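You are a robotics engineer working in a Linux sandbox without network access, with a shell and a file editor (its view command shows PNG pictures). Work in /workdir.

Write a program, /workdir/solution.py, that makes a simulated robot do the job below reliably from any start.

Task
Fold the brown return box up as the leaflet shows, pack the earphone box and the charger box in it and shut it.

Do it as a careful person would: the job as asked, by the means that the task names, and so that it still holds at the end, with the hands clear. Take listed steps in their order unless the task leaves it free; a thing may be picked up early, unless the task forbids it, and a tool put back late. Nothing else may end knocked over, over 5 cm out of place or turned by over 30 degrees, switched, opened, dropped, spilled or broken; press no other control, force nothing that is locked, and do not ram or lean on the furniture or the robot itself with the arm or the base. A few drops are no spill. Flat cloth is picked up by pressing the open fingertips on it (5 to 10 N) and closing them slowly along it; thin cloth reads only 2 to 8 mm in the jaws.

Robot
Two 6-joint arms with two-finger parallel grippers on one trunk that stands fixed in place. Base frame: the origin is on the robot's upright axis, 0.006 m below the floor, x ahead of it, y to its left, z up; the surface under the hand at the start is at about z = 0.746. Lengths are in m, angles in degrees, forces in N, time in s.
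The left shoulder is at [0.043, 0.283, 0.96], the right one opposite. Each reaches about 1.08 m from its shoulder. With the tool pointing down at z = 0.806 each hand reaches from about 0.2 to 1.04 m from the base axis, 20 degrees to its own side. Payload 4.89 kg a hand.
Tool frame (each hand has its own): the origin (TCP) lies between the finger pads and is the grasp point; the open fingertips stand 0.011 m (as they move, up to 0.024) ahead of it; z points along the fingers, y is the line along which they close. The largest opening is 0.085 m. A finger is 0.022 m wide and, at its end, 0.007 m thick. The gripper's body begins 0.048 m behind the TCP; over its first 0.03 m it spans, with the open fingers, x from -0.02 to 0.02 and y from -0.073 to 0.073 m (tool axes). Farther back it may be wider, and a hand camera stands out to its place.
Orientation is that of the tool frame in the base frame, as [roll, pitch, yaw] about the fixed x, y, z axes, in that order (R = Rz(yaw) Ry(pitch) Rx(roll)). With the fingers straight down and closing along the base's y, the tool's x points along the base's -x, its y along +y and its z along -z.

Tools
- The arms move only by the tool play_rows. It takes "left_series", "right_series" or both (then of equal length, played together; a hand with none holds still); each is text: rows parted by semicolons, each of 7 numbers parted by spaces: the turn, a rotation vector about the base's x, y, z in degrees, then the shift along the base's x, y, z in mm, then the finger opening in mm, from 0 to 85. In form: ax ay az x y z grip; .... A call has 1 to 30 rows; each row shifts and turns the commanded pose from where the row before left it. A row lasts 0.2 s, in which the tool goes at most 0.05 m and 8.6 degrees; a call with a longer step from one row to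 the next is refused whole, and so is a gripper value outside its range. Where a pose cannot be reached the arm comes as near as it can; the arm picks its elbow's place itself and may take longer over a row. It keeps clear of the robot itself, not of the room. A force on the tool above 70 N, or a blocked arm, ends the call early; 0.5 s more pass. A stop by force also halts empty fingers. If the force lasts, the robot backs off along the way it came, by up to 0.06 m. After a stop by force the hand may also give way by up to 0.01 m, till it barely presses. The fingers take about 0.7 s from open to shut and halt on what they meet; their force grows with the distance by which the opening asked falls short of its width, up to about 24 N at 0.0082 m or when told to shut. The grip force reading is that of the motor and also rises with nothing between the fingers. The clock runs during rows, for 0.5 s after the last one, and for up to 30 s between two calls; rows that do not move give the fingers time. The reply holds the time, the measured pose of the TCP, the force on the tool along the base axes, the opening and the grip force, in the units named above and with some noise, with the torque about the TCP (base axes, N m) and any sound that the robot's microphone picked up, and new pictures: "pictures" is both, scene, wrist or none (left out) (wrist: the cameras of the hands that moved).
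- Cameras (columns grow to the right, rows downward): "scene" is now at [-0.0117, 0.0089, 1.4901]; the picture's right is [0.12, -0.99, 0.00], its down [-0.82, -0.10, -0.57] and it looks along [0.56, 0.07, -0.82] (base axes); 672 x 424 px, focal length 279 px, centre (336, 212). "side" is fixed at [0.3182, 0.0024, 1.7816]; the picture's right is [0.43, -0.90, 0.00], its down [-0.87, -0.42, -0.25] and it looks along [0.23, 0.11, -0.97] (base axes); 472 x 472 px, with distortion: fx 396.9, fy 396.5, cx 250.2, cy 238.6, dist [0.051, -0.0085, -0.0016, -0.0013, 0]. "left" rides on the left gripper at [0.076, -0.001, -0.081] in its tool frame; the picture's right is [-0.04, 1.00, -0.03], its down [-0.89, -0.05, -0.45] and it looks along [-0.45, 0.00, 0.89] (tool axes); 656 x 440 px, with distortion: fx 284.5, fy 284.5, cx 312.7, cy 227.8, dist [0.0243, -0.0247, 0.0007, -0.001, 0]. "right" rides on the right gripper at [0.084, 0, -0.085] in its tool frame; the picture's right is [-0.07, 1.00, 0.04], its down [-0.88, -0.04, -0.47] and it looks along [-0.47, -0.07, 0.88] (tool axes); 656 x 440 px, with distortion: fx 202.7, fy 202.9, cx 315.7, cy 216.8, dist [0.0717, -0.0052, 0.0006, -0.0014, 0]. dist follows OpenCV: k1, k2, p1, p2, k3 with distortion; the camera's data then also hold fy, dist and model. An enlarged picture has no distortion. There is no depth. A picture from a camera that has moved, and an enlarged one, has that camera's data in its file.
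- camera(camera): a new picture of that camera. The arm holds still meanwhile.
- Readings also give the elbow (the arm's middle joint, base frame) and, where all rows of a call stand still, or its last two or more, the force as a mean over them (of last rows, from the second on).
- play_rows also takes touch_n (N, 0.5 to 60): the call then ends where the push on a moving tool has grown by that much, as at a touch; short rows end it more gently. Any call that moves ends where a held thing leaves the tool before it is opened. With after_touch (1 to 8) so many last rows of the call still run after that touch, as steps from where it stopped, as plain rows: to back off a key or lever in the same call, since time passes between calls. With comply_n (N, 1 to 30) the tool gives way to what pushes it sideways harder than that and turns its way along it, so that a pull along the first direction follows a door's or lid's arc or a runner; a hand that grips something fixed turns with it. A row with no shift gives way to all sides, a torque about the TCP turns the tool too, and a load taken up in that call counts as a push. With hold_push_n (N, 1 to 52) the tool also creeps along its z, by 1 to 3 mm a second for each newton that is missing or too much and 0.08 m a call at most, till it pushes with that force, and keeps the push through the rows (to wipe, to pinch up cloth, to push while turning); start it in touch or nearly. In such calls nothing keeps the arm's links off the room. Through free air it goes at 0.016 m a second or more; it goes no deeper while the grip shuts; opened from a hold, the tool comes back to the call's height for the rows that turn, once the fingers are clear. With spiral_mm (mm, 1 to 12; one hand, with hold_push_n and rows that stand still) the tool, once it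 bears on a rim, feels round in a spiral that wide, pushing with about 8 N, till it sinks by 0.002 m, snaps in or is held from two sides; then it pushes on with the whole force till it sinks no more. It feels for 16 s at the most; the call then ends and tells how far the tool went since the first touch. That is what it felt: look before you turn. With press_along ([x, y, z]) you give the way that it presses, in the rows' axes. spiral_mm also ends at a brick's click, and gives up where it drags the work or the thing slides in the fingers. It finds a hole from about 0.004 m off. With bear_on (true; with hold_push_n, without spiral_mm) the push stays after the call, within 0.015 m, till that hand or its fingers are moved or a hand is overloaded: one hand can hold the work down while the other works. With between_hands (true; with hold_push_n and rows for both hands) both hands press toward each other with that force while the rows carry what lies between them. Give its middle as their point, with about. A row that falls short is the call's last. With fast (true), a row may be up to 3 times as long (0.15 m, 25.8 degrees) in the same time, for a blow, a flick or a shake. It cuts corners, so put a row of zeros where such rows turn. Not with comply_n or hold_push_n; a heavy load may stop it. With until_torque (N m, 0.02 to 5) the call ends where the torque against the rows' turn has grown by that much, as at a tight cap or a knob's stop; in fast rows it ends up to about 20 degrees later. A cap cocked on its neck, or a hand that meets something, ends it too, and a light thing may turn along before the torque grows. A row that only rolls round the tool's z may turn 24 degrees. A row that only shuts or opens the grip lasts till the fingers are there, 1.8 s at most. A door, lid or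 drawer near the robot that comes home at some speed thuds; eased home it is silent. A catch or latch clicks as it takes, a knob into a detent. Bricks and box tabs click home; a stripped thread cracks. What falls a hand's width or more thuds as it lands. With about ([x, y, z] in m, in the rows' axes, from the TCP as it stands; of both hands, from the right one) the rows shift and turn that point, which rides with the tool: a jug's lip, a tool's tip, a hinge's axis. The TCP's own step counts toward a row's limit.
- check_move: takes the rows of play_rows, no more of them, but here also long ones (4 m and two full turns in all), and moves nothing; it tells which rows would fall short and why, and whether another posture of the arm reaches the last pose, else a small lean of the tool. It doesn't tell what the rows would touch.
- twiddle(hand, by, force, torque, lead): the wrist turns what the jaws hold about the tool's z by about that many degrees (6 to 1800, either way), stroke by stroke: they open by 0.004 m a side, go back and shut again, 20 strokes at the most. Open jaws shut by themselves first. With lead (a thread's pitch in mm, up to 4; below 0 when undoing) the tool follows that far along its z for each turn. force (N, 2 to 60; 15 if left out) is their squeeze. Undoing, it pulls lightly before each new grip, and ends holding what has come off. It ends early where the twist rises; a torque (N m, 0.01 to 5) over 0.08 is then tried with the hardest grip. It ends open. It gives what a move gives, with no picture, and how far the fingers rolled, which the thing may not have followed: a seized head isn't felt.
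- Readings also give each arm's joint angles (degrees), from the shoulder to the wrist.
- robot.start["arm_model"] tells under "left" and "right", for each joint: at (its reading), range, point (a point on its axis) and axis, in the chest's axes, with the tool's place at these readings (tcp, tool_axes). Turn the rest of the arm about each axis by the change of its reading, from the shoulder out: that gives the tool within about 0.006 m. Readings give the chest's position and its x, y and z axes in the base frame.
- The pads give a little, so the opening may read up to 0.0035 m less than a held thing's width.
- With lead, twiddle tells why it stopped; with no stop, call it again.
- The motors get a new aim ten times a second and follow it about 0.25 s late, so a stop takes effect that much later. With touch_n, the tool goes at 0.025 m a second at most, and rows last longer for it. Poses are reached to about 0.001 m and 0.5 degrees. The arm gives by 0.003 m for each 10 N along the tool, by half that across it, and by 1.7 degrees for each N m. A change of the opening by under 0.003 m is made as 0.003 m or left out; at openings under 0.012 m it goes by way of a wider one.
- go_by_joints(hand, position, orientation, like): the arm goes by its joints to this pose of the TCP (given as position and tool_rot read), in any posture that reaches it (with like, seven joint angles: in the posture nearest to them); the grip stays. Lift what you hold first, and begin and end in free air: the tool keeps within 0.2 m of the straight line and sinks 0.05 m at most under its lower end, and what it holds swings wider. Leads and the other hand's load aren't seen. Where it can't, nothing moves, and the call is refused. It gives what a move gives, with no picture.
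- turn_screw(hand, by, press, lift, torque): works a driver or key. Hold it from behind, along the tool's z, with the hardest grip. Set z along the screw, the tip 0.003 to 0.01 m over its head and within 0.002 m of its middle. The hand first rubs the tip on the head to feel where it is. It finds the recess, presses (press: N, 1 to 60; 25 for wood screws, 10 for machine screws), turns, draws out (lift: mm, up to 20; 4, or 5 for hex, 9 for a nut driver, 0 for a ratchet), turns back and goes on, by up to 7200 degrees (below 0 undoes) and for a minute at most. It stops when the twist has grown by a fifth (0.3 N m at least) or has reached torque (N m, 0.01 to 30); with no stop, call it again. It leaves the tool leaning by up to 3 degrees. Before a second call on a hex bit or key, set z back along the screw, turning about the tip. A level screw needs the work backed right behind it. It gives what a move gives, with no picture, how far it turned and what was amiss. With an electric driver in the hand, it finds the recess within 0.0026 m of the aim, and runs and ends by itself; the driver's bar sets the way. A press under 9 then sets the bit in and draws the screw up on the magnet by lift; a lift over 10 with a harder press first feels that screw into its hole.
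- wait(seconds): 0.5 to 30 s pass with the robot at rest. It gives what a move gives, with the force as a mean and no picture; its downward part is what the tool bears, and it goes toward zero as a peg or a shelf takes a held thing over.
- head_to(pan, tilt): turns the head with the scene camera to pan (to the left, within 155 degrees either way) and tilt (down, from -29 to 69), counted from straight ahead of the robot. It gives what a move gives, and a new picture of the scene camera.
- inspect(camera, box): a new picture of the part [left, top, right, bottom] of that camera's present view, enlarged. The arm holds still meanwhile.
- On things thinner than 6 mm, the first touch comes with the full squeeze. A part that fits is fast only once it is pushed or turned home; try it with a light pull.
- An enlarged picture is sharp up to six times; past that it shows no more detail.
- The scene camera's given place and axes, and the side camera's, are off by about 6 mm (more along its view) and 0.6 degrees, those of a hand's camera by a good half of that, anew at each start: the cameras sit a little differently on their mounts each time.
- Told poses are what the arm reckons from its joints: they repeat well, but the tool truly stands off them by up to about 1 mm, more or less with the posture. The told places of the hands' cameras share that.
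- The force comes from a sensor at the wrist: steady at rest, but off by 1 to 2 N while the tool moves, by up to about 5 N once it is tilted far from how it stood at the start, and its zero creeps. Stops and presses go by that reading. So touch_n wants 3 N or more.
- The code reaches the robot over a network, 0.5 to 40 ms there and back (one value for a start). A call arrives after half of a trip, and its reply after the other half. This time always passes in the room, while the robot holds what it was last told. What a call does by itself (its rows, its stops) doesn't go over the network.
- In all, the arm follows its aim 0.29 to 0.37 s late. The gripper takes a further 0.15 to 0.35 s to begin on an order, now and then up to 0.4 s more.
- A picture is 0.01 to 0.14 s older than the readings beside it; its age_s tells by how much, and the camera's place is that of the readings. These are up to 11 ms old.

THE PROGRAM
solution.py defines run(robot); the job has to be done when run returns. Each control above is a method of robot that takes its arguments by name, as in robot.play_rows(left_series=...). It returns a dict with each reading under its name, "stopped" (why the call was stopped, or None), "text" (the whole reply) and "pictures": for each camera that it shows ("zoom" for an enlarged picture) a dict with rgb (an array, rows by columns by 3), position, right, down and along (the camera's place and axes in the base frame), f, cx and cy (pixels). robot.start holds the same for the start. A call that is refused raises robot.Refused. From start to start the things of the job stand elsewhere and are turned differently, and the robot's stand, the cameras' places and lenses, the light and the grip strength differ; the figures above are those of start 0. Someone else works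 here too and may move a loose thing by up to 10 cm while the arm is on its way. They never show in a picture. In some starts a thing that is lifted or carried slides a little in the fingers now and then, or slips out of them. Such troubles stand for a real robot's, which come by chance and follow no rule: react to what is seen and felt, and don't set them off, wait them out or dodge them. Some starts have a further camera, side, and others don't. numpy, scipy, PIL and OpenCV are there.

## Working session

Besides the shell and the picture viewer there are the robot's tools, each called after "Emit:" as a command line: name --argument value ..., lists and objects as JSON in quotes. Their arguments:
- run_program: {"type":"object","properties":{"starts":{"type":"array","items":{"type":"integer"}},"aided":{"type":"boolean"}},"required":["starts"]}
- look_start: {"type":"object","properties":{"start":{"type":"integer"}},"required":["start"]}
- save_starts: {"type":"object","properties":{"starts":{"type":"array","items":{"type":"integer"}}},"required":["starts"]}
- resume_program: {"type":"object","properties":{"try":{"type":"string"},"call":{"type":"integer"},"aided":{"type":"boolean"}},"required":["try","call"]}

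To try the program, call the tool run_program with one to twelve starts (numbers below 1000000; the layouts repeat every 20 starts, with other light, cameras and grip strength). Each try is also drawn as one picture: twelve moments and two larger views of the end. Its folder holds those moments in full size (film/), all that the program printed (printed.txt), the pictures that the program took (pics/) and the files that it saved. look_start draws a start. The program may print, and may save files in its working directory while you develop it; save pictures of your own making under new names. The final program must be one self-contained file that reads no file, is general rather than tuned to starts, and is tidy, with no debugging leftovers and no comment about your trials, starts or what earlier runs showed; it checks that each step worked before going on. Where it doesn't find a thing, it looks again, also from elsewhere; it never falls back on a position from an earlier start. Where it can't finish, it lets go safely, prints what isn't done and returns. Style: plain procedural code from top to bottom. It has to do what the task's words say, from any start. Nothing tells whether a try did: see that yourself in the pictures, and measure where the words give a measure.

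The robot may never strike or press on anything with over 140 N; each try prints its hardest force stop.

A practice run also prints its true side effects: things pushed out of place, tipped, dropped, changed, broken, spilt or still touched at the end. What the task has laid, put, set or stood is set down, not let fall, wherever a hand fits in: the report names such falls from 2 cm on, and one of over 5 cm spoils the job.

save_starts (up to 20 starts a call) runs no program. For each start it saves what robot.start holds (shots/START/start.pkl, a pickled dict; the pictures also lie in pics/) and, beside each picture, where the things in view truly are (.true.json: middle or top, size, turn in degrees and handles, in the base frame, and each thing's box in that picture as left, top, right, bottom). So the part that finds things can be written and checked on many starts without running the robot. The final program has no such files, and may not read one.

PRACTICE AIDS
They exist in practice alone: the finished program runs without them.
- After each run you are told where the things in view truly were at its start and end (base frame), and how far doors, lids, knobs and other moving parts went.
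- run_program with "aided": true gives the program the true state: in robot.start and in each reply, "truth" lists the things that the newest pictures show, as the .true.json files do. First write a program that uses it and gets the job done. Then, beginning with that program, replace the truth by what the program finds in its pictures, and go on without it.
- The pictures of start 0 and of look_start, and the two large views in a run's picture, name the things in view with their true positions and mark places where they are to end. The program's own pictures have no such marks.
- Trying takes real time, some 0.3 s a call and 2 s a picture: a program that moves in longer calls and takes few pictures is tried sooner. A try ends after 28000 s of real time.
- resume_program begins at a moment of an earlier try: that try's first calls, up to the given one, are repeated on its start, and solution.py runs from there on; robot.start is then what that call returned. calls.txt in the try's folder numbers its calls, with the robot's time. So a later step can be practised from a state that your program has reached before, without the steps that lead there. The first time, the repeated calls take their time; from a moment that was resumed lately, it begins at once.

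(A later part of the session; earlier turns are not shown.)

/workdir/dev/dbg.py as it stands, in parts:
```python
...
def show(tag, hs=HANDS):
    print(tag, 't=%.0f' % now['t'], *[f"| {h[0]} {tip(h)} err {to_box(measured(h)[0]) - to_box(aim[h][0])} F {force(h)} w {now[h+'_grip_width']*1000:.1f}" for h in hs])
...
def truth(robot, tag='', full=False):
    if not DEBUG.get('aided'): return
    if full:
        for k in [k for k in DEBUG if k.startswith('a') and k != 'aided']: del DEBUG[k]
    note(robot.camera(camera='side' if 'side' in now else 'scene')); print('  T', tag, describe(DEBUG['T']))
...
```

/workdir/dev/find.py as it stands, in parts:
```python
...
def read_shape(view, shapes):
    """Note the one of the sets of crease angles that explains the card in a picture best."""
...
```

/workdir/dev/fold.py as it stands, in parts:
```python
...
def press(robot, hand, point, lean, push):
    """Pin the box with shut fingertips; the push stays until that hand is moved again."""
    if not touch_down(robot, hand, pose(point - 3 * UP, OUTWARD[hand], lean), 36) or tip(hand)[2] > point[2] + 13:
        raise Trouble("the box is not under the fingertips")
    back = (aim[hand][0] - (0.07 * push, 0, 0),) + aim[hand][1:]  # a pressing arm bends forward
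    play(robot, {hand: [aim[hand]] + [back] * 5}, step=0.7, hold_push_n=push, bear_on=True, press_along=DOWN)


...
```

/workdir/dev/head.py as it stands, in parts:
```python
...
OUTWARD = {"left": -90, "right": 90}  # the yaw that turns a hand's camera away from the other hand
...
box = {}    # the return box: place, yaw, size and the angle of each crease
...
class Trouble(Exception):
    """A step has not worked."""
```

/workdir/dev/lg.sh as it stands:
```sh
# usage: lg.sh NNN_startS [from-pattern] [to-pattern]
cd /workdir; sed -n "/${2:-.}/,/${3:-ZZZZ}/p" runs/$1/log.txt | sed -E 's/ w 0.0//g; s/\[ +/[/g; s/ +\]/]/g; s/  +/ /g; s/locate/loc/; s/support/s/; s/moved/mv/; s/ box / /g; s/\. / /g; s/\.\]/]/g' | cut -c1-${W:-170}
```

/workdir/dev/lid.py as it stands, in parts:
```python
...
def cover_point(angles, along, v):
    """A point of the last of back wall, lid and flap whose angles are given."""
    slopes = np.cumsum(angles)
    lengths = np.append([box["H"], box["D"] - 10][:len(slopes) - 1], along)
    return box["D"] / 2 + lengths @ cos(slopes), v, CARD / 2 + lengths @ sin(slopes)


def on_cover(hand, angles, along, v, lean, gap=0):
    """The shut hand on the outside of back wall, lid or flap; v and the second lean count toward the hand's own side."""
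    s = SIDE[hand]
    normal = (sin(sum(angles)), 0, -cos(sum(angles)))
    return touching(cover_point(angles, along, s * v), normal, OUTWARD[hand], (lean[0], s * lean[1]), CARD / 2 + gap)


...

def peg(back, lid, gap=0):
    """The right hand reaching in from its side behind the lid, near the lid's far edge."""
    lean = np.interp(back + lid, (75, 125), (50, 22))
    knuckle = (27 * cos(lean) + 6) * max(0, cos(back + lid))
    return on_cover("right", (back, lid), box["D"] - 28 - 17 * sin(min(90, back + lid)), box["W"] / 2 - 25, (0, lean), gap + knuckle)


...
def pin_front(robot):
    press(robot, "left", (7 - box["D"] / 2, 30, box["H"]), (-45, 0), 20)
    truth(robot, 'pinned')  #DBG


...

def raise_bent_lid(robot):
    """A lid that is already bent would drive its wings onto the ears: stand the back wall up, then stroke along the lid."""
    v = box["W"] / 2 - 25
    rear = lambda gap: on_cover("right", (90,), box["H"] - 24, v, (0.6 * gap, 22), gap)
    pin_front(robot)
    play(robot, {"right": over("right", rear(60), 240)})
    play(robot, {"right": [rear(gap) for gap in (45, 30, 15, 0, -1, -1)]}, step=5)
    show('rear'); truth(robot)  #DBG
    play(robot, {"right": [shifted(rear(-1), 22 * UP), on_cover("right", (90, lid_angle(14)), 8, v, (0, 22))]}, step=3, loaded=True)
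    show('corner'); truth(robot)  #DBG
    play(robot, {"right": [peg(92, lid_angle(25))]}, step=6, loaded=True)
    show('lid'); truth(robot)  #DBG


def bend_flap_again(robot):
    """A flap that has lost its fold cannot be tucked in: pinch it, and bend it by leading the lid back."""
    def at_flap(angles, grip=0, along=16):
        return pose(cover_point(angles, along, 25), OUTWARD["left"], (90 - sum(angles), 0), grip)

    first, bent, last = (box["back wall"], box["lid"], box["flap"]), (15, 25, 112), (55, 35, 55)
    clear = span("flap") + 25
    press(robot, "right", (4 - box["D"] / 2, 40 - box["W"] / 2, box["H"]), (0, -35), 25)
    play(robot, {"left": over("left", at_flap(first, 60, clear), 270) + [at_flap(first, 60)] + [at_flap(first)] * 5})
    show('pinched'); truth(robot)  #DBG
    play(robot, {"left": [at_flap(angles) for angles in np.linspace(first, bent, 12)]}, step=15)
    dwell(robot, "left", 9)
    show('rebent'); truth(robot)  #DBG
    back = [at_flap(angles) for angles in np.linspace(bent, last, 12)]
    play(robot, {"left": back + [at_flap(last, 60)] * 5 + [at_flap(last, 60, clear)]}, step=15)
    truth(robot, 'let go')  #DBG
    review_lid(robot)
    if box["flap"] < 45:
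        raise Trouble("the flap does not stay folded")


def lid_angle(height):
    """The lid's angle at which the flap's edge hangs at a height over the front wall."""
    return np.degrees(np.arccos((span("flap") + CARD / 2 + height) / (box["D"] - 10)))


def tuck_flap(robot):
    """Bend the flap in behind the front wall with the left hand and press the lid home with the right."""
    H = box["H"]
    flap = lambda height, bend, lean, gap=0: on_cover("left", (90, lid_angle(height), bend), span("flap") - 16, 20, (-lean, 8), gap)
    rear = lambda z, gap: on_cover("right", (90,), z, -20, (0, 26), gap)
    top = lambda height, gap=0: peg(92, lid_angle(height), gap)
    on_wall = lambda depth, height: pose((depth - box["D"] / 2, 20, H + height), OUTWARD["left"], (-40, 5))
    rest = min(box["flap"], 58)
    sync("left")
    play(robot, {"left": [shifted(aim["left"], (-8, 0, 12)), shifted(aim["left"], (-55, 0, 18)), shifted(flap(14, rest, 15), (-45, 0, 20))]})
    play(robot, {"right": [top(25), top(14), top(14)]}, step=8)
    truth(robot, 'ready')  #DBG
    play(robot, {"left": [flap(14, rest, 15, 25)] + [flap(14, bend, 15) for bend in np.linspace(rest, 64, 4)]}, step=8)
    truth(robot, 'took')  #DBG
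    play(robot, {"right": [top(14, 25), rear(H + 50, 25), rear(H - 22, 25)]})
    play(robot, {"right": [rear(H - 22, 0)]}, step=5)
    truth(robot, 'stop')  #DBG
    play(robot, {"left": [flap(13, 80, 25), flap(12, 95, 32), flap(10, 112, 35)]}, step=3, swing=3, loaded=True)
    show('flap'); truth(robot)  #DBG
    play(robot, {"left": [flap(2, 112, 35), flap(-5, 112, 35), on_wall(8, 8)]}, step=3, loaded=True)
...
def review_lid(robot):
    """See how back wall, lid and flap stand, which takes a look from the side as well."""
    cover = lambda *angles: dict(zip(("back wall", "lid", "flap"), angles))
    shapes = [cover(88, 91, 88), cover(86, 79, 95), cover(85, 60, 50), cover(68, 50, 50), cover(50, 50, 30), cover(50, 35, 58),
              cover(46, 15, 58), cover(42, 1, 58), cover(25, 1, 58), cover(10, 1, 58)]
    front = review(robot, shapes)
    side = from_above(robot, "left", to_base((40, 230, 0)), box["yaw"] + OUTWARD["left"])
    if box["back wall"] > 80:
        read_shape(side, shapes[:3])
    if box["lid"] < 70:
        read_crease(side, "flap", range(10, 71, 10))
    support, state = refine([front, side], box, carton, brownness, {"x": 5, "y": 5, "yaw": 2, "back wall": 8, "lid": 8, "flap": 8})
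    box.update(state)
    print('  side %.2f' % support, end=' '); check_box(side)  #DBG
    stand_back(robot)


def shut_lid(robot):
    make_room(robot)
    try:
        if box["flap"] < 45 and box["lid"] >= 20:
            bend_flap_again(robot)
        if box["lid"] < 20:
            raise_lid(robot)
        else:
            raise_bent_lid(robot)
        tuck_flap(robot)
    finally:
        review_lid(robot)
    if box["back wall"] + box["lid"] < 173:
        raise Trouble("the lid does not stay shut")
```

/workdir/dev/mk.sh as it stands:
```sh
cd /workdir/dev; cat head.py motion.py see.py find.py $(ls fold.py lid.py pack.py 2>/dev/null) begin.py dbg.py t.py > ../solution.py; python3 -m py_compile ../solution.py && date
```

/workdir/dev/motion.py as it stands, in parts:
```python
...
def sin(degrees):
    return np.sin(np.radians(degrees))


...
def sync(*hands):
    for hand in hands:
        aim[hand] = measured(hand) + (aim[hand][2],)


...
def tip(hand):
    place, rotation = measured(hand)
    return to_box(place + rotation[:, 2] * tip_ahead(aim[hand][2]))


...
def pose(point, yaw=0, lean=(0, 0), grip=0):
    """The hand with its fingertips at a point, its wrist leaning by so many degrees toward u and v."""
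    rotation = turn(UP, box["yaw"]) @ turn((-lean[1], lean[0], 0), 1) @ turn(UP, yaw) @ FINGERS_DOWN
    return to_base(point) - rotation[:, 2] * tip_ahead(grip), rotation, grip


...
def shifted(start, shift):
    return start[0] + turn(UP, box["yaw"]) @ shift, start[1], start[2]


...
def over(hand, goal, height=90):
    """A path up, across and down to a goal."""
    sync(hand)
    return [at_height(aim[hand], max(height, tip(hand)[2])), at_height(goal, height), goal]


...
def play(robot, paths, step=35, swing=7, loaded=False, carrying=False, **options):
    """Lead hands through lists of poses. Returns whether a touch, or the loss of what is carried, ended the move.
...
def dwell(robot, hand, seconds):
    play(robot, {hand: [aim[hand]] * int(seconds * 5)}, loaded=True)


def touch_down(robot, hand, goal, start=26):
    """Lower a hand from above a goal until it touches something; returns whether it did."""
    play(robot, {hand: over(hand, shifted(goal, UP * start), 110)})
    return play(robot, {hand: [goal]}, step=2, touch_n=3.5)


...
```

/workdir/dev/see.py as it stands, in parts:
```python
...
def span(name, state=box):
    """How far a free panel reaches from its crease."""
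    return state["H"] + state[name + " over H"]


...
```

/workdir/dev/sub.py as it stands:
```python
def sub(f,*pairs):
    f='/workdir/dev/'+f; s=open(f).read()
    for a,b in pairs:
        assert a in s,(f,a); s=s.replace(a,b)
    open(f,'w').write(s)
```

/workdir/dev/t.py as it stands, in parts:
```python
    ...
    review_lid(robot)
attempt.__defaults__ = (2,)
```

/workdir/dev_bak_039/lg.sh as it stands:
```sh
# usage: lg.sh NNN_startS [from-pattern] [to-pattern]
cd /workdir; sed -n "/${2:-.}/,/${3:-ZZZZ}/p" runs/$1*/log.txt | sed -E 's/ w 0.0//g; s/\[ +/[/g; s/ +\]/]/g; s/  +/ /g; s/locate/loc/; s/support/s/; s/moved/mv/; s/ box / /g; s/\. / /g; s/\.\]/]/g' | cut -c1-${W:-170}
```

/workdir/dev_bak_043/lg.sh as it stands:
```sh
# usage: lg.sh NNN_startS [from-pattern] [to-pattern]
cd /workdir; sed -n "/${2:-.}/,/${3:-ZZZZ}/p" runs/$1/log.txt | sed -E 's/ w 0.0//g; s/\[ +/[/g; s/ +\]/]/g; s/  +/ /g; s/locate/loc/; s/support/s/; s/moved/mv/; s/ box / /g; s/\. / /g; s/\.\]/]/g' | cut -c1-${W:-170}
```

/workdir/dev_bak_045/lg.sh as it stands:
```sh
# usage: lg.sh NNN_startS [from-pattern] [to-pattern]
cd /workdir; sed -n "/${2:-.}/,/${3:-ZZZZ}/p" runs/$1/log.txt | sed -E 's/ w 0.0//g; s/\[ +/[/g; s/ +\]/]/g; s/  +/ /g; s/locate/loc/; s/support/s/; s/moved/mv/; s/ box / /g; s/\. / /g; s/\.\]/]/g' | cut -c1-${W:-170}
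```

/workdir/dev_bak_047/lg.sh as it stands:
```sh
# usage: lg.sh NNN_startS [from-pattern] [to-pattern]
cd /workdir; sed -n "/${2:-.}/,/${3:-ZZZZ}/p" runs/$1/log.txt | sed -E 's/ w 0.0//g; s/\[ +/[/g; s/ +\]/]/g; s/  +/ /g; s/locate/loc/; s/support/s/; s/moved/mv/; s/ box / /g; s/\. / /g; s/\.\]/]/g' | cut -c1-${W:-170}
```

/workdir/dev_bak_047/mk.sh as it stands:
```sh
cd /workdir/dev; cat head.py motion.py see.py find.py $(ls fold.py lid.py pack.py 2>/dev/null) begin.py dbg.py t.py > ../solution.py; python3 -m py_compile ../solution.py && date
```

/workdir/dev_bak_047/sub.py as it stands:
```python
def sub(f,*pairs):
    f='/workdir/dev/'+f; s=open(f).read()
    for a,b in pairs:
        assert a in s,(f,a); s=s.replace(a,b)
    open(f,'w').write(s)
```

```bash
cd /workdir && python3 - <<'E'
import sys; sys.path.insert(0,'dev')
from sub import sub
sub('lid.py',
('''    rear = lambda gap: on_cover("right", (90,), box["H"] - 24, v, (0.6 * gap, 22), gap)
    pin_front(robot)
    play(robot, {"right": over("right", rear(60), 240)})
    play(robot, {"right": [rear(gap) for gap in (45, 30, 15, 0, -1, -1)]}, step=5)
''','''    rear = lambda gap: on_cover("right", (90,), box["H"] - 24 - gap / 6, v, (0.6 * gap, 22 + gap / 3), gap)
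    pin_front(robot)
    if touch_down(robot, "right", shifted(rear(55), (0, -60, 0))):
        raise Trouble("something lies in the fingers' way")
    play(robot, {"right": [rear(gap) for gap in (55, 45, 30, 15, 0, -1, -1)]}, step=5)
'''),
('(15, 25, 112), (55, 35, 55)','(20, 20, 114), (90, 18, 45)'),
('''    play(robot, {"left": back + [at_flap(last, 60)] * 5 + [at_flap(last, 60, clear)]}, step=15)
''','''    play(robot, {"left": back}, step=15)
    dwell(robot, "left", 4)
    show('stood'); truth(robot)  #DBG
    play(robot, {"left": [at_flap(angles) for angles in np.linspace(last, slack, 8)]}, step=15)
    show('slack'); truth(robot)  #DBG
    play(robot, {"left": [at_flap(slack, 60)] * 5 + [at_flap(slack, 60, clear)]}, step=15)
'''),
('''    clear = span("flap") + 25
''','''    slack = 52, 25, 58
    clear = span("flap") + 25
'''),
('''    if box["flap"] < 45:
        raise Trouble("the flap does not stay folded")''','''    if box["flap"] < 45 or box["back wall"] < 35:
        raise Trouble("the flap and the back wall do not stay folded")'''))
E
sed -i 's/attempt.__defaults__ = (2,)/attempt.__defaults__ = (1,)/' dev/t.py; sh dev/mk.sh
```

```text
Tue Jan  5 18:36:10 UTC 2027
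```

Emit:
resume_program --try "040_start3" --call 444 --aided true

```text
start 3: the program ran to its end; ended at 1115 s after 39 calls; force stops 0; side effects: none; picture: runs/049_start3/film.png
truly, at the start (base frame, m): brown return box middle [0.443, -0.049, 0.746], turned -118.0 degrees; earphone box middle [0.479, 0.231, 0.753], turned 74.0 degrees; brown return box inside top [0.445, -0.05, 0.748], turned -118.0 degrees; charger box middle [0.388, -0.266, 0.754], turned 51.0 degrees; leaflet middle [0.869, 0.286, 0.878], turned -94.0 degrees; brown return box right lid wing middle [0.577, -0.245, 0.746], turned to 0.0 degrees (shut 90.0, open 0.0); brown return box right back ear middle [0.478, -0.205, 0.746], turned to 0.0 degrees (shut 90.0, open 0.0); brown return box lid middle [0.626, -0.147, 0.746], turned to 0.0 degrees (shut 90.0, open 0.0); brown return box left side middle [0.501, 0.058, 0.746], turned to -0.0 degrees (shut 90.0, open 0.0); brown return box lid flap middle [0.711, -0.192, 0.746], turned to 0.0 degrees (shut 90.0, open 0.0); brown return box left back ear middle [0.592, 0.009, 0.746], turned to 0.0 degrees (shut 90.0, open 0.0); brown return box back wall middle [0.537, -0.099, 0.746], turned to -0.0 degrees (shut 90.0, open 0.0); brown return box left front ear middle [0.407, 0.108, 0.746], turned to -0.0 degrees (shut 90.0, open 0.0); brown return box right side middle [0.386, -0.156, 0.746], turned to -0.0 degrees (shut 90.0, open 0.0); teal t-shirt middle [0.596, -0.601, 0.785], its own corners (two of the hem, then the upper outer ends) [[0.585, -0.567, 0.75], [0.57, -0.59, 0.75], [0.611, -0.675, 0.75], [0.532, -0.499, 0.75]], the middle of its top edge [0.627, -0.548, 0.752], 19% lying open; brown return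 box left lid wing middle [0.681, -0.051, 0.746], turned to 0.0 degrees (shut 90.0, open 0.0)
truly, at the end (base frame, m): brown return box middle [0.477, -0.034, 0.746], turned -95.0 degrees; earphone box middle [0.481, 0.011, 0.756], turned 86.0 degrees; brown return box inside top [0.479, -0.034, 0.748], turned -95.0 degrees; charger box middle [0.476, -0.063, 0.757], turned 85.0 degrees; green plug middle [0.51, 0.534, 0.75], turned -113.0 degrees; green lead middle [0.405, 0.6, 0.747]; green plug middle [0.544, 0.591, 0.75], turned -106.0 degrees; teal t-shirt middle [0.596, -0.601, 0.785], its own corners (two of the hem, then the upper outer ends) [[0.585, -0.567, 0.75], [0.57, -0.59, 0.75], [0.611, -0.675, 0.75], [0.532, -0.499, 0.75]], the middle of its top edge [0.627, -0.548, 0.752], 19% lying open; brown return box right lid wing middle [0.596, -0.132, 0.857], turned to 94.1 degrees (shut 90.0, open 0.0); brown return box right side middle [0.469, -0.127, 0.774], turned to 89.2 degrees (shut 90.0, open 0.0); returns basket middle [0.591, -0.595, 0.767], turned -92.0 degrees; brown return box right front ear middle [0.397, -0.089, 0.775], turned to 89.6 degrees (shut 90.0, open 0.0); brown return box right back ear middle [0.547, -0.104, 0.775], turned to 87.5 degrees (shut 90.0, open 0.0); black plug middle [0.524, 0.685, 0.749], turned -92.0 degrees; brown return box wall top middle [0.402, -0.027, 0.802], turned to 88.1 degrees (shut 90.0, open 0.0); brown return box lid flap middle [0.629, -0.047, 0.936], turned to 55.6 degrees (shut 90.0, open 0.0)
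truly, parts that move: brown return box right lid wing turns from 90 (shut) to 0 (open) degrees: 0 at the start, 0 to 94.1 on the way, 94.1 at the end; brown return box right back ear turns from 90 (shut) to 0 (open) degrees: 0 at the start, 0 to 88.4 on the way, 87.5 at the end; brown return box lid turns from 90 (shut) to 0 (open) degrees: 0 at the start, 0 to 53.2 on the way, 39 at the end; brown return box left side turns from 90 (shut) to 0 (open) degrees: -0 at the start, -0 to 89.2 on the way, 89.2 at the end; brown return box lid flap turns from 90 (shut) to 0 (open) degrees: 0 at the start, 0 to 111.7 on the way, 55.6 at the end; brown return box left back ear turns from 90 (shut) to 0 (open) degrees: 0 at the start, 0 to 86.9 on the way, 86.8 at the end; brown return box back wall turns from 90 (shut) to 0 (open) degrees: -0 at the start, -0 to 73.2 on the way, 33.9 at the end; brown return box left front ear turns from 90 (shut) to 0 (open) degrees: -0 at the start, -0 to -0 on the way, -0 at the end
```

```bash
cd /workdir && W=400 sh dev/lg.sh 049_start3 pinched | sed -E 's/ loc 25.* mv/ loc mv/' | cut -c1-170 | head -60
```

```text
pinched t=1053 | l [67.9 24.6 196.9] err [-0.7 -0.5 -0.3] F [-0.4 -2.3 1.5] w 2.7 | r [-73.6 -53.3 64.8] err [1.4 0 -0.8] F [-0.4 2.4 24.1]
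 T [1 -0.1 -0.4] 0 0 
rebent t=1069 | l [227.9 24.5 122] err [-0.6 -0.4 0.5] F [-1.3 -2.8 2.4] w 2.7 | r [-73.5 -53.4 64.8] err [1.5 -0.1 -0.8] F [-0.5 0.8 24.8]
 T [1 -0.1 -0.4] 0 0 bw=17 l=26 lf=112
stood t=1079 | l [19.8 25.7 203.1] err [1.1 0.7 -0.7] F [1 -1.4 -0.4] w 3.2 | r [-74.7 -53.4 64.9] err [0.4 -0.1 -0.7] F [-5 -0.4 26.7]
 T [-0.1 0.8 3.6] 1 3 bw=73 l=38 lf=39
slack t=1082 | l [133.4 24 199.9] err [-0.9 -0.8 0.6] F [0.3 -0.7 0.3] w 3.2 | r [-74 -53.7 65] err [1 -0.3 -0.6] F [-0.9 2.2 24.3]
 T [2.1 -1 2.6] 0 2 l=36 lf=54
 T let go [2.1 -1 -0.4] 0 0 bw=34 l=39
 loc mv [-0.7 -1.4] -0.0 => T [0.9 -0.8 -0.4] 0 0 | est bw=41 ls=89 rs=89 fw=89 iw=90 lw=96 rw=94 f=55 l=33
 shape {'flap': np.float64(55.28709894414814)} [0 -899 -869 -629 -278 -4 -7 -27]
 side 0.85 => T [0.8 -0.9 -0.4] -0 0 | est bw=33 ls=89 rs=89 fw=89 iw=90 lw=96 rw=94 f=57 l=39
 loc mv [0.1 -0.2] -0.2 => T [0.7 -0.7 -0.4] 0 0 | est bw=41 ls=89 rs=89 fw=89 iw=90 lw=95 rw=94 f=56 l=33
 shape {'flap': np.float64(55.56942933935769)} [0 -907 -890 -645 -289 -7 -5 -24]
 side 0.85 => T [0.7 -0.8 -0.4] -0 0 | est bw=33 ls=89 rs=89 fw=89 iw=90 lw=95 rw=94 f=56 l=40
TROUBLE the flap and the back wall do not stay folded
 T [0.7 -0.8 -0.4] -0 0 
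 T END [0.7 -0.8 -0.4] -0 0 lf=56 rbe=88 rfe=90 rlw=94 rs=89 wt=88
SAVED step8 t=1115.4
Stopped, because the flap and the back wall do not stay folded Not done: shut the lid.
```

```bash
cd /workdir && python3 - <<'E'
import sys,re; sys.path.insert(0,'dev')
from sub import sub
s=open('dev/lid.py').read()
a=s.index('def raise_bent_lid'); b=s.index('def lid_angle')
s=s[:a]+'''def bend_flap_again(robot):
    """Pinch the flap, bend it over by leading the lid back, and stand the lid up again."""
    def at_flap(angles, grip=0, along=16):
        return pose(cover_point(angles, along, 25), OUTWARD["left"], (90 - sum(angles), 0), grip)

    first, bent, last = (box["back wall"], box["lid"], box["flap"]), (20, 20, 116), (65, 28, 55)
    clear = span("flap") + 25
    press(robot, "right", (4 - box["D"] / 2, 40 - box["W"] / 2, box["H"]), (0, -35), 25)
    play(robot, {"left": over("left", at_flap(first, 60, clear), 270) + [at_flap(first, 60)] + [at_flap(first)] * 5})
    show('pinched'); truth(robot)  #DBG
    play(robot, {"left": [at_flap(angles) for angles in np.linspace(first, bent, 12)]}, step=15)
    dwell(robot, "left", 9)
    show('rebent'); truth(robot)  #DBG
    back = [at_flap(angles) for angles in np.linspace(bent, last, 12)]
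    play(robot, {"left": back + [at_flap(last, 60)] * 5 + [at_flap(last, 60, clear)]}, step=15)
    review_lid(robot)
    if box["flap"] < 45 or box["back wall"] < 24:
        raise Trouble("the flap and the back wall do not stay folded")


def raise_bent_lid(robot):
    """A lid that is already bent would drive its wings onto the ears: push it near its crease, then stroke along it."""
    if box["flap"] < 45 or box["back wall"] < 24:
        bend_flap_again(robot)
    low = lambda back, gap=0: peg(back, box["lid"], gap, 0.16)
    pin_front(robot)
    behind = low(box["back wall"] - 4, 8)
    if touch_down(robot, "right", shifted(behind, (0, -60, 0))):
        raise Trouble("something lies in the fingers' way")
    play(robot, {"right": [behind] + [low(back) for back in np.linspace(box["back wall"], 92, 12)]}, step=6)
    show('rear'); truth(robot)  #DBG
    play(robot, {"right": [peg(92, lid_angle(25))]}, step=6, loaded=True)
    show('lid'); truth(robot)  #DBG


'''+s[b:]
open('dev/lid.py','w').write(s)
sub('lid.py',
('''def peg(back, lid, gap=0):
    """The right hand reaching in from its side behind the lid, near the lid's far edge."""''','''def peg(back, lid, gap=0, share=1):
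    """The right hand reaching in from its side behind the lid, a share of the way to the lid's far edge."""'''),
('''    return on_cover("right", (back, lid), box["D"] - 28 - 17 * sin(min(90, back + lid)), box["W"] / 2 - 25, (0, lean), gap + knuckle)''',
'''    along = share * (box["D"] - 28 - 17 * sin(min(90, back + lid)))
    return on_cover("right", (back, lid), along, box["W"] / 2 - 25, (0, lean), gap + knuckle)'''),
('''        if box["flap"] < 45 and box["lid"] >= 20:
            bend_flap_again(robot)
        if box["lid"] < 20:''','''        if box["lid"] < 12:'''))
E
sh dev/mk.sh
```

```text
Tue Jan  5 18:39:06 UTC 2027
```

Emit:
resume_program --try "040_start3" --call 444 --aided true

```text
start 3: the program ran to its end; ended at 1179 s after 69 calls; force stops 0; side effects: none; picture: runs/050_start3/film.png
truly, at the start (base frame, m): brown return box middle [0.443, -0.049, 0.746], turned -118.0 degrees; earphone box middle [0.479, 0.231, 0.753], turned 74.0 degrees; brown return box inside top [0.445, -0.05, 0.748], turned -118.0 degrees; charger box middle [0.388, -0.266, 0.754], turned 51.0 degrees; leaflet middle [0.869, 0.286, 0.878], turned -94.0 degrees; brown return box right lid wing middle [0.577, -0.245, 0.746], turned to 0.0 degrees (shut 90.0, open 0.0); brown return box right back ear middle [0.478, -0.205, 0.746], turned to 0.0 degrees (shut 90.0, open 0.0); brown return box lid middle [0.626, -0.147, 0.746], turned to 0.0 degrees (shut 90.0, open 0.0); brown return box left side middle [0.501, 0.058, 0.746], turned to -0.0 degrees (shut 90.0, open 0.0); brown return box lid flap middle [0.711, -0.192, 0.746], turned to 0.0 degrees (shut 90.0, open 0.0); brown return box left back ear middle [0.592, 0.009, 0.746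], turned to 0.0 degrees (shut 90.0, open 0.0); brown return box back wall middle [0.537, -0.099, 0.746], turned to -0.0 degrees (shut 90.0, open 0.0); brown return box left front ear middle [0.407, 0.108, 0.746], turned to -0.0 degrees (shut 90.0, open 0.0); brown return box right side middle [0.386, -0.156, 0.746], turned to -0.0 degrees (shut 90.0, open 0.0); teal t-shirt middle [0.596, -0.601, 0.785], its own corners (two of the hem, then the upper outer ends) [[0.585, -0.567, 0.75], [0.57, -0.59, 0.75], [0.611, -0.675, 0.75], [0.532, -0.499, 0.75]], the middle of its top edge [0.627, -0.548, 0.752], 19% lying open; brown return box left lid wing middle [0.681, -0.051, 0.746], turned to 0.0 degrees (shut 90.0, open 0.0)
truly, at the end (base frame, m): brown return box middle [0.401, 0.088, 0.746], turned -97.0 degrees; earphone box middle [0.408, 0.134, 0.756], turned 87.0 degrees; brown return box inside top [0.402, 0.088, 0.748], turned -97.0 degrees; charger box middle [0.391, 0.054, 0.757], turned 80.0 degrees; green plug middle [0.51, 0.534, 0.75], turned -113.0 degrees; brown return box left side middle [0.412, 0.181, 0.774], turned to 89.2 degrees (shut 90.0, open 0.0); brown return box left lid wing middle [0.554, 0.156, 0.856], turned to 93.9 degrees (shut 90.0, open 0.0); green lead middle [0.405, 0.6, 0.747]; green plug middle [0.544, 0.591, 0.75], turned -106.0 degrees; teal t-shirt middle [0.596, -0.601, 0.785], its own corners (two of the hem, then the upper outer ends) [[0.585, -0.567, 0.75], [0.57, -0.59, 0.75], [0.611, -0.675, 0.75], [0.532, -0.499, 0.75]], the middle of its top edge [0.627, -0.548, 0.752], 19% lying open; brown return box left back ear middle [0.485, 0.142, 0.775], turned to 86.6 degrees (shut 90.0, open 0.0); brown return box wall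 top middle [0.326, 0.097, 0.802], turned to 87.8 degrees (shut 90.0, open 0.0); returns basket middle [0.591, -0.595, 0.767], turned -92.0 degrees; brown return box lid flap middle [0.583, 0.065, 0.924], turned to 66.7 degrees (shut 90.0, open 0.0); brown return box inner wall middle [0.33, 0.097, 0.775], turned to 91.5 degrees (shut 90.0, open 0.0); brown return box front wall middle [0.323, 0.098, 0.774], turned to 89.5 degrees (shut 90.0, open 0.0)
truly, parts that move: brown return box right lid wing turns from 90 (shut) to 0 (open) degrees: 0 at the start, 0 to 129.9 on the way, 94.2 at the end; brown return box right back ear turns from 90 (shut) to 0 (open) degrees: 0 at the start, 0 to 110.5 on the way, 87.1 at the end; brown return box lid turns from 90 (shut) to 0 (open) degrees: 0 at the start, 0 to 52.8 on the way, 23 at the end; brown return box left side turns from 90 (shut) to 0 (open) degrees: -0 at the start, -0 to 89.2 on the way, 89.2 at the end; brown return box lid flap turns from 90 (shut) to 0 (open) degrees: 0 at the start, 0 to 113.3 on the way, 66.7 at the end; brown return box left back ear turns from 90 (shut) to 0 (open) degrees: 0 at the start, 0 to 87.1 on the way, 86.6 at the end; brown return box back wall turns from 90 (shut) to 0 (open) degrees: -0 at the start, -0 to 91.2 on the way, 36.4 at the end; brown return box left front ear turns from 90 (shut) to 0 (open) degrees: -0 at the start, -0 to -0 on the way, -0 at the end
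```

```bash
cd /workdir && W=400 sh dev/lg.sh 050_start3 pinched | sed -E 's/ loc 25.* mv/ loc mv/' | cut -c1-170 | head -60
```

```text
pinched t=1053 | l [68.2 24.9 197.3] err [-0.4 -0.1 0.1] F [-0.1 -1.2 1.2] w 2.7 | r [-74.1 -53.6 64.8] err [1.3 -0.4 -0.8] F [1 1.6 24.9]
 T [0.9 -0.1 -0.4] 0 0 
rebent t=1069 | l [227.8 24.4 120.3] err [-0.4 -0.5 -0.6] F [-1.1 -2.1 2.4] w 2.7 | r [-74.2 -53.7 64.8] err [1.2 -0.5 -0.8] F [-0.2 0.3 25.6]
 T [0.9 -0.1 -0.4] 0 0 bw=15 l=27 lf=113
 loc mv [-0.7 -0.9] 0.1 => T [0.8 -0.3 -0.4] 0 0 lf=54 | est bw=40 ls=89 rs=89 fw=88 iw=90 lw=95 rw=94 f=54 l=37
 shape {'flap': np.float64(53.63810822241943)} [0 -1133 -879 -525 -62 -2 -12 -33]
 side 0.87 => T [0.6 -0.4 -0.4] -0 0 bw=32 l=44 | est bw=31 ls=89 rs=89 fw=88 iw=90 lw=95 rw=94 f=54 l=45
 T pinned [0.6 -0.4 0.6] -0 0 
rear t=1122 | l [-77.4 32.4 60.7] err [-5.6 1.9 -0.8] F [-15.2 9.6 21.5] | r [76.6 -72.8 79.3] err [6.9 -5.1 3.5] F [19.4 -13.9 1.5]
 T [-9.1 6.8 4.6] -0 3 bw=91 l=1 rbe=110 rlw=130
lid t=1127 | l [-72.1 30.5 45.3] err [-0 0.1 -15.9] F [1.3 -0.9 20.7] | r [-18.1 -69 116.4] err [-0.3 -0.9 -0.9] F [0.1 0.1 0.2]
 T [-59.2 30.7 -0.4] -11 0 bw=78 l=44 rbe=89 rlw=94
 T ready [-72.8 37.6 -0.4] -13 0 bw=71 l=48
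 T took [-88 63.4 -0.4] -26 0 bw=56 l=38 lf=67
 T stop [-85.2 113.9 -0.4] -2 0 bw=31 l=27 rbe=87
flap t=1140 | l [-64.6 20.8 85.1] err [-0.2 0.9 0.2] F [-0.7 -1.7 1.3] | r [93 19.3 35.3] err [0.5 -0.7 -0] F [-0.3 0.9 0.5]
 T [-85.2 113.9 -0.4] -2 0 
in t=1144 | l [-70.7 20.8 59] err [-0.7 0.9 -5.2] F [-0.8 -0.7 14.2] | r [92.9 19.3 35.4] err [0.4 -0.7 0.1] F [-0.6 1 0.4]
 T [-85.2 113.9 -0.4] -2 0 
over t=1149 | l [-70.6 20.7 59] err [-0.7 0.8 -5.2] F [-0.8 -1 14.5] | r [-32.6 -68.4 83.9] err [-0.3 -0.1 0.4] F [-0.7 0.6 0.9]
 T [-85.2 113.9 -0.4] -2 0 bw=36 l=23
 T on lid [-85.2 113.9 -0.4] -2 0 
down t=1155 | r [-33.9 -68.2 62.4] err [-0.7 0.1 0.7] F [-0.6 0.9 1]
 T [-85.2 113.9 -0.4] -2 0 
 loc mv [-86.8 114.7] -1.6 => T [1.6 -0.8 -0.4] -1 0 | est bw=11 ls=91 rs=87 fw=92 iw=90 lw=70 rw=95 f=68 l=0
 shape {'flap': 70} [-75 -838 -909 -905 -802 -617 -333 0]
 side 0.54 => T [1.6 -0.3 -0.4] -0 0 | est bw=33 ls=91 rs=87 fw=92 iw=90 lw=70 rw=95 f=91 l=-16
TROUBLE the lid does not stay shut
 T [1.6 -0.3 -0.4] -0 0 
 T END [1.6 -0.3 -0.4] -0 0 fw=90 iw=92 lbe=87 lf=67 llw=94 ls=89 wt=88
SAVED step8 t=1178.5
Stopped, because the lid does not stay shut Not done: shut the lid.
```

```bash
cd /workdir && python3 - <<'E'
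import sys,re; sys.path.insert(0,'dev')
from sub import sub
sub('lid.py',
('''    lean = np.interp(back + lid, (75, 125), (50, 22))
''','''    lean = np.interp(back + lid - 60 * (1 - share), (75, 125), (50, 22))
'''),
('''    rest = min(box["flap"], 58)
    sync("left")
''','''    rest = min(box["flap"], 58)
    if tip("left")[2] < H - 4:
        raise Trouble("the box has slid from under the fingertips")
    sync("left")
'''),
('''    if box["back wall"] > 80:
        read_shape(side, shapes[:3])
''','''    ajar = [cover(back, lid, box["flap"]) for back in range(4, 80, 8) for lid in range(1, 62, 10)]
    read_shape(side, shapes[:3] if box["back wall"] > 80 else ajar)
'''),
('cover(46, 15, 58), cover(42, 1, 58)','cover(33, 30, 58), cover(42, 1, 58)'))
E
sh dev/mk.sh
```

```text
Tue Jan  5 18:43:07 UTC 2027
```

Emit:
resume_program --try "040_start3" --call 444 --aided true

```text
start 3: the program ran to its end; ended at 1176 s after 67 calls; force stops 0; side effects: none; picture: runs/051_start3/film.png
truly, at the start (base frame, m): brown return box middle [0.443, -0.049, 0.746], turned -118.0 degrees; earphone box middle [0.479, 0.231, 0.753], turned 74.0 degrees; brown return box inside top [0.445, -0.05, 0.748], turned -118.0 degrees; charger box middle [0.388, -0.266, 0.754], turned 51.0 degrees; leaflet middle [0.869, 0.286, 0.878], turned -94.0 degrees; brown return box right lid wing middle [0.577, -0.245, 0.746], turned to 0.0 degrees (shut 90.0, open 0.0); brown return box right back ear middle [0.478, -0.205, 0.746], turned to 0.0 degrees (shut 90.0, open 0.0); brown return box lid middle [0.626, -0.147, 0.746], turned to 0.0 degrees (shut 90.0, open 0.0); brown return box left side middle [0.501, 0.058, 0.746], turned to -0.0 degrees (shut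 90.0, open 0.0); brown return box lid flap middle [0.711, -0.192, 0.746], turned to 0.0 degrees (shut 90.0, open 0.0); brown return box left back ear middle [0.592, 0.009, 0.746], turned to 0.0 degrees (shut 90.0, open 0.0); brown return box back wall middle [0.537, -0.099, 0.746], turned to -0.0 degrees (shut 90.0, open 0.0); brown return box left front ear middle [0.407, 0.108, 0.746], turned to -0.0 degrees (shut 90.0, open 0.0); brown return box right side middle [0.386, -0.156, 0.746], turned to -0.0 degrees (shut 90.0, open 0.0); teal t-shirt middle [0.596, -0.601, 0.785], its own corners (two of the hem, then the upper outer ends) [[0.585, -0.567, 0.75], [0.57, -0.59, 0.75], [0.611, -0.675, 0.75], [0.532, -0.499, 0.75]], the middle of its top edge [0.627, -0.548, 0.752], 19% lying open; brown return box left lid wing middle [0.681, -0.051, 0.746], turned to 0.0 degrees (shut 90.0, open 0.0)
truly, at the end (base frame, m): green plug middle [0.51, 0.534, 0.75], turned -113.0 degrees; green lead middle [0.405, 0.6, 0.747]; green plug middle [0.544, 0.591, 0.75], turned -106.0 degrees; teal t-shirt middle [0.596, -0.601, 0.785], its own corners (two of the hem, then the upper outer ends) [[0.585, -0.567, 0.75], [0.57, -0.59, 0.75], [0.611, -0.675, 0.75], [0.532, -0.499, 0.75]], the middle of its top edge [0.627, -0.548, 0.752], 19% lying open; brown return box right side middle [0.464, -0.126, 0.774], turned to 89.4 degrees (shut 90.0, open 0.0); brown return box right lid wing middle [0.469, -0.121, 0.78], turned to 93.5 degrees (shut 90.0, open 0.0); returns basket middle [0.591, -0.595, 0.767], turned -92.0 degrees; brown return box right front ear middle [0.393, -0.087, 0.775], turned to 89.6 degrees (shut 90.0, open 0.0); black plug middle [0.524, 0.685, 0.749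], turned -92.0 degrees; brown return box left side middle [0.483, 0.06, 0.774], turned to 89.4 degrees (shut 90.0, open 0.0); black lead middle [0.401, 0.729, 0.747]; brown return box left lid wing middle [0.487, 0.053, 0.78], turned to 93.4 degrees (shut 90.0, open 0.0); brown return box wall top middle [0.399, -0.026, 0.802], turned to 88.1 degrees (shut 90.0, open 0.0); brown return box lid middle [0.481, -0.034, 0.801], turned to 93.0 degrees (shut 90.0, open 0.0); brown return box lid flap middle [0.407, -0.027, 0.777], turned to 86.8 degrees (shut 90.0, open 0.0)
truly, parts that move: brown return box right lid wing turns from 90 (shut) to 0 (open) degrees: 0 at the start, 0 to 94.1 on the way, 93.5 at the end; brown return box right back ear turns from 90 (shut) to 0 (open) degrees: 0 at the start, 0 to 89.5 on the way, 89.5 at the end; brown return box lid turns from 90 (shut) to 0 (open) degrees: 0 at the start, 0 to 93 on the way, 93 at the end; brown return box left side turns from 90 (shut) to 0 (open) degrees: -0 at the start, -0 to 89.4 on the way, 89.4 at the end; brown return box lid flap turns from 90 (shut) to 0 (open) degrees: 0 at the start, 0 to 112.8 on the way, 86.8 at the end; brown return box left back ear turns from 90 (shut) to 0 (open) degrees: 0 at the start, 0 to 89.5 on the way, 89.5 at the end; brown return box back wall turns from 90 (shut) to 0 (open) degrees: -0 at the start, -0 to 87.8 on the way, 87.8 at the end; brown return box left front ear turns from 90 (shut) to 0 (open) degrees: -0 at the start, -0 to -0 on the way, -0 at the end
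```

```bash
cd /workdir && W=400 sh dev/lg.sh 051_start3 rebent | sed -E 's/ loc 25.* mv/ loc mv/' | cut -c1-170 | head -60
```

```text
rebent t=1069 | l [227.2 24.4 120.3] err [-0.9 -0.5 -0.5] F [-0.9 -3 2.4] w 2.7 | r [-73.5 -54 64.9] err [2 0.1 -0.6] F [-0.3 0.7 25.3]
 T [0.8 -0.1 -0.4] 0 0 bw=15 l=28 lf=113
 loc mv [-0.5 -0.4] 0.1 => T [0.4 -0.8 -0.4] -0 0 lf=54 | est bw=39 ls=89 rs=89 fw=89 iw=90 lw=95 rw=94 f=54 l=37
 shape {'back wall': 36, 'lid': 41, 'flap': np.float64(54.231491775643974)} [-10879 -10633 -9756 -8340 -6450 -4856 -2953 -10419 -9594 -8298 -6444 -4623]
 shape {'flap': 40} [-46 -995 -792 -454 0 -38 -57 -77]
 side 0.85 => T [0.3 -0.9 -0.4] -0 0 bw=31 l=44 | est bw=30 ls=89 rs=89 fw=89 iw=90 lw=95 rw=94 f=53 l=45
 T pinned [0.3 -0.9 -0.4] -0 0 
rear t=1123 | l [-71.1 29.4 60.1] err [0.4 -0.4 -1.7] F [2.3 -0.6 19.4] | r [70.7 -69.4 77.6] err [0.1 -1.3 0.2] F [-0.2 1.3 0.9]
 T [-0.7 -0.9 -0.4] -0 0 bw=84 l=63 rbe=89
lid t=1127 | l [-71.4 29.3 60] err [0.1 -0.5 -1.7] F [1.1 -0.2 19.8] | r [-18.9 -68.6 116.7] err [-0.9 -0.5 -0.5] F [-0.2 0.8 0.3]
 T [-0.7 -0.9 -0.4] -0 0 l=68 lf=66
 T ready [-2.6 -1.1 -0.4] -0 0 bw=86 l=71
 T took [-2.6 -1.1 -0.4] -0 0 
 T stop [-4.6 -1.3 -0.4] -0 0 l=66 lbe=89 lf=71
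flap t=1141 | l [-65.1 20.6 85.1] err [-0.7 0.5 0.2] F [-2.4 -0.9 1.9] | r [93.5 19.1 35.5] err [1.2 -0.8 0.2] F [1.6 0.5 0.4]
 T [-3.6 -1.2 -0.4] -1 0 l=68 lf=103
in t=1145 | l [-70.7 20.1 60.4] err [-0.8 0.1 -3.8] F [-1.5 -1.1 13.2] | r [93.3 19.2 35.5] err [0.9 -0.8 0.2] F [1.2 0.7 0.1]
 T [-2.6 -1.1 -0.4] -1 0 l=76 lf=99
over t=1150 | l [-70.8 20.1 60.2] err [-0.9 0.1 -4] F [-1.2 -1.6 13.2] | r [-31.2 -68.1 84.6] err [1 0 1] F [0.8 1.4 5.6]
 T [-2.6 -1.1 -0.4] -1 0 l=82
 T on lid [-2.6 -1.1 -0.4] -1 0 lf=93
down t=1156 | r [-31.7 -68.1 61.3] err [1.5 -0 -0.4] F [-1.2 1.2 2]
 T [-2.6 -1.1 -0.4] -1 0 bw=88 l=93 lf=87
 loc mv [-3.6 -1] -1.2 => T [1 -0.1 -0.4] -0 0 | est bw=87 ls=89 rs=89 fw=89 iw=90 lw=95 rw=94 f=88 l=90
 shape {'back wall': 88, 'lid': 91, 'flap': 88} [0 -944 -4691]
 side 1.00 => T [1 0.1 -0.4] -0 0 | est bw=87 ls=89 rs=89 fw=89 iw=90 lw=95 rw=94 f=88 l=92
 T END [1 0.1 -0.4] -0 0 ls=89 rbe=90 rfe=90 rlw=94 rs=89
SAVED step8 t=1175.6
```

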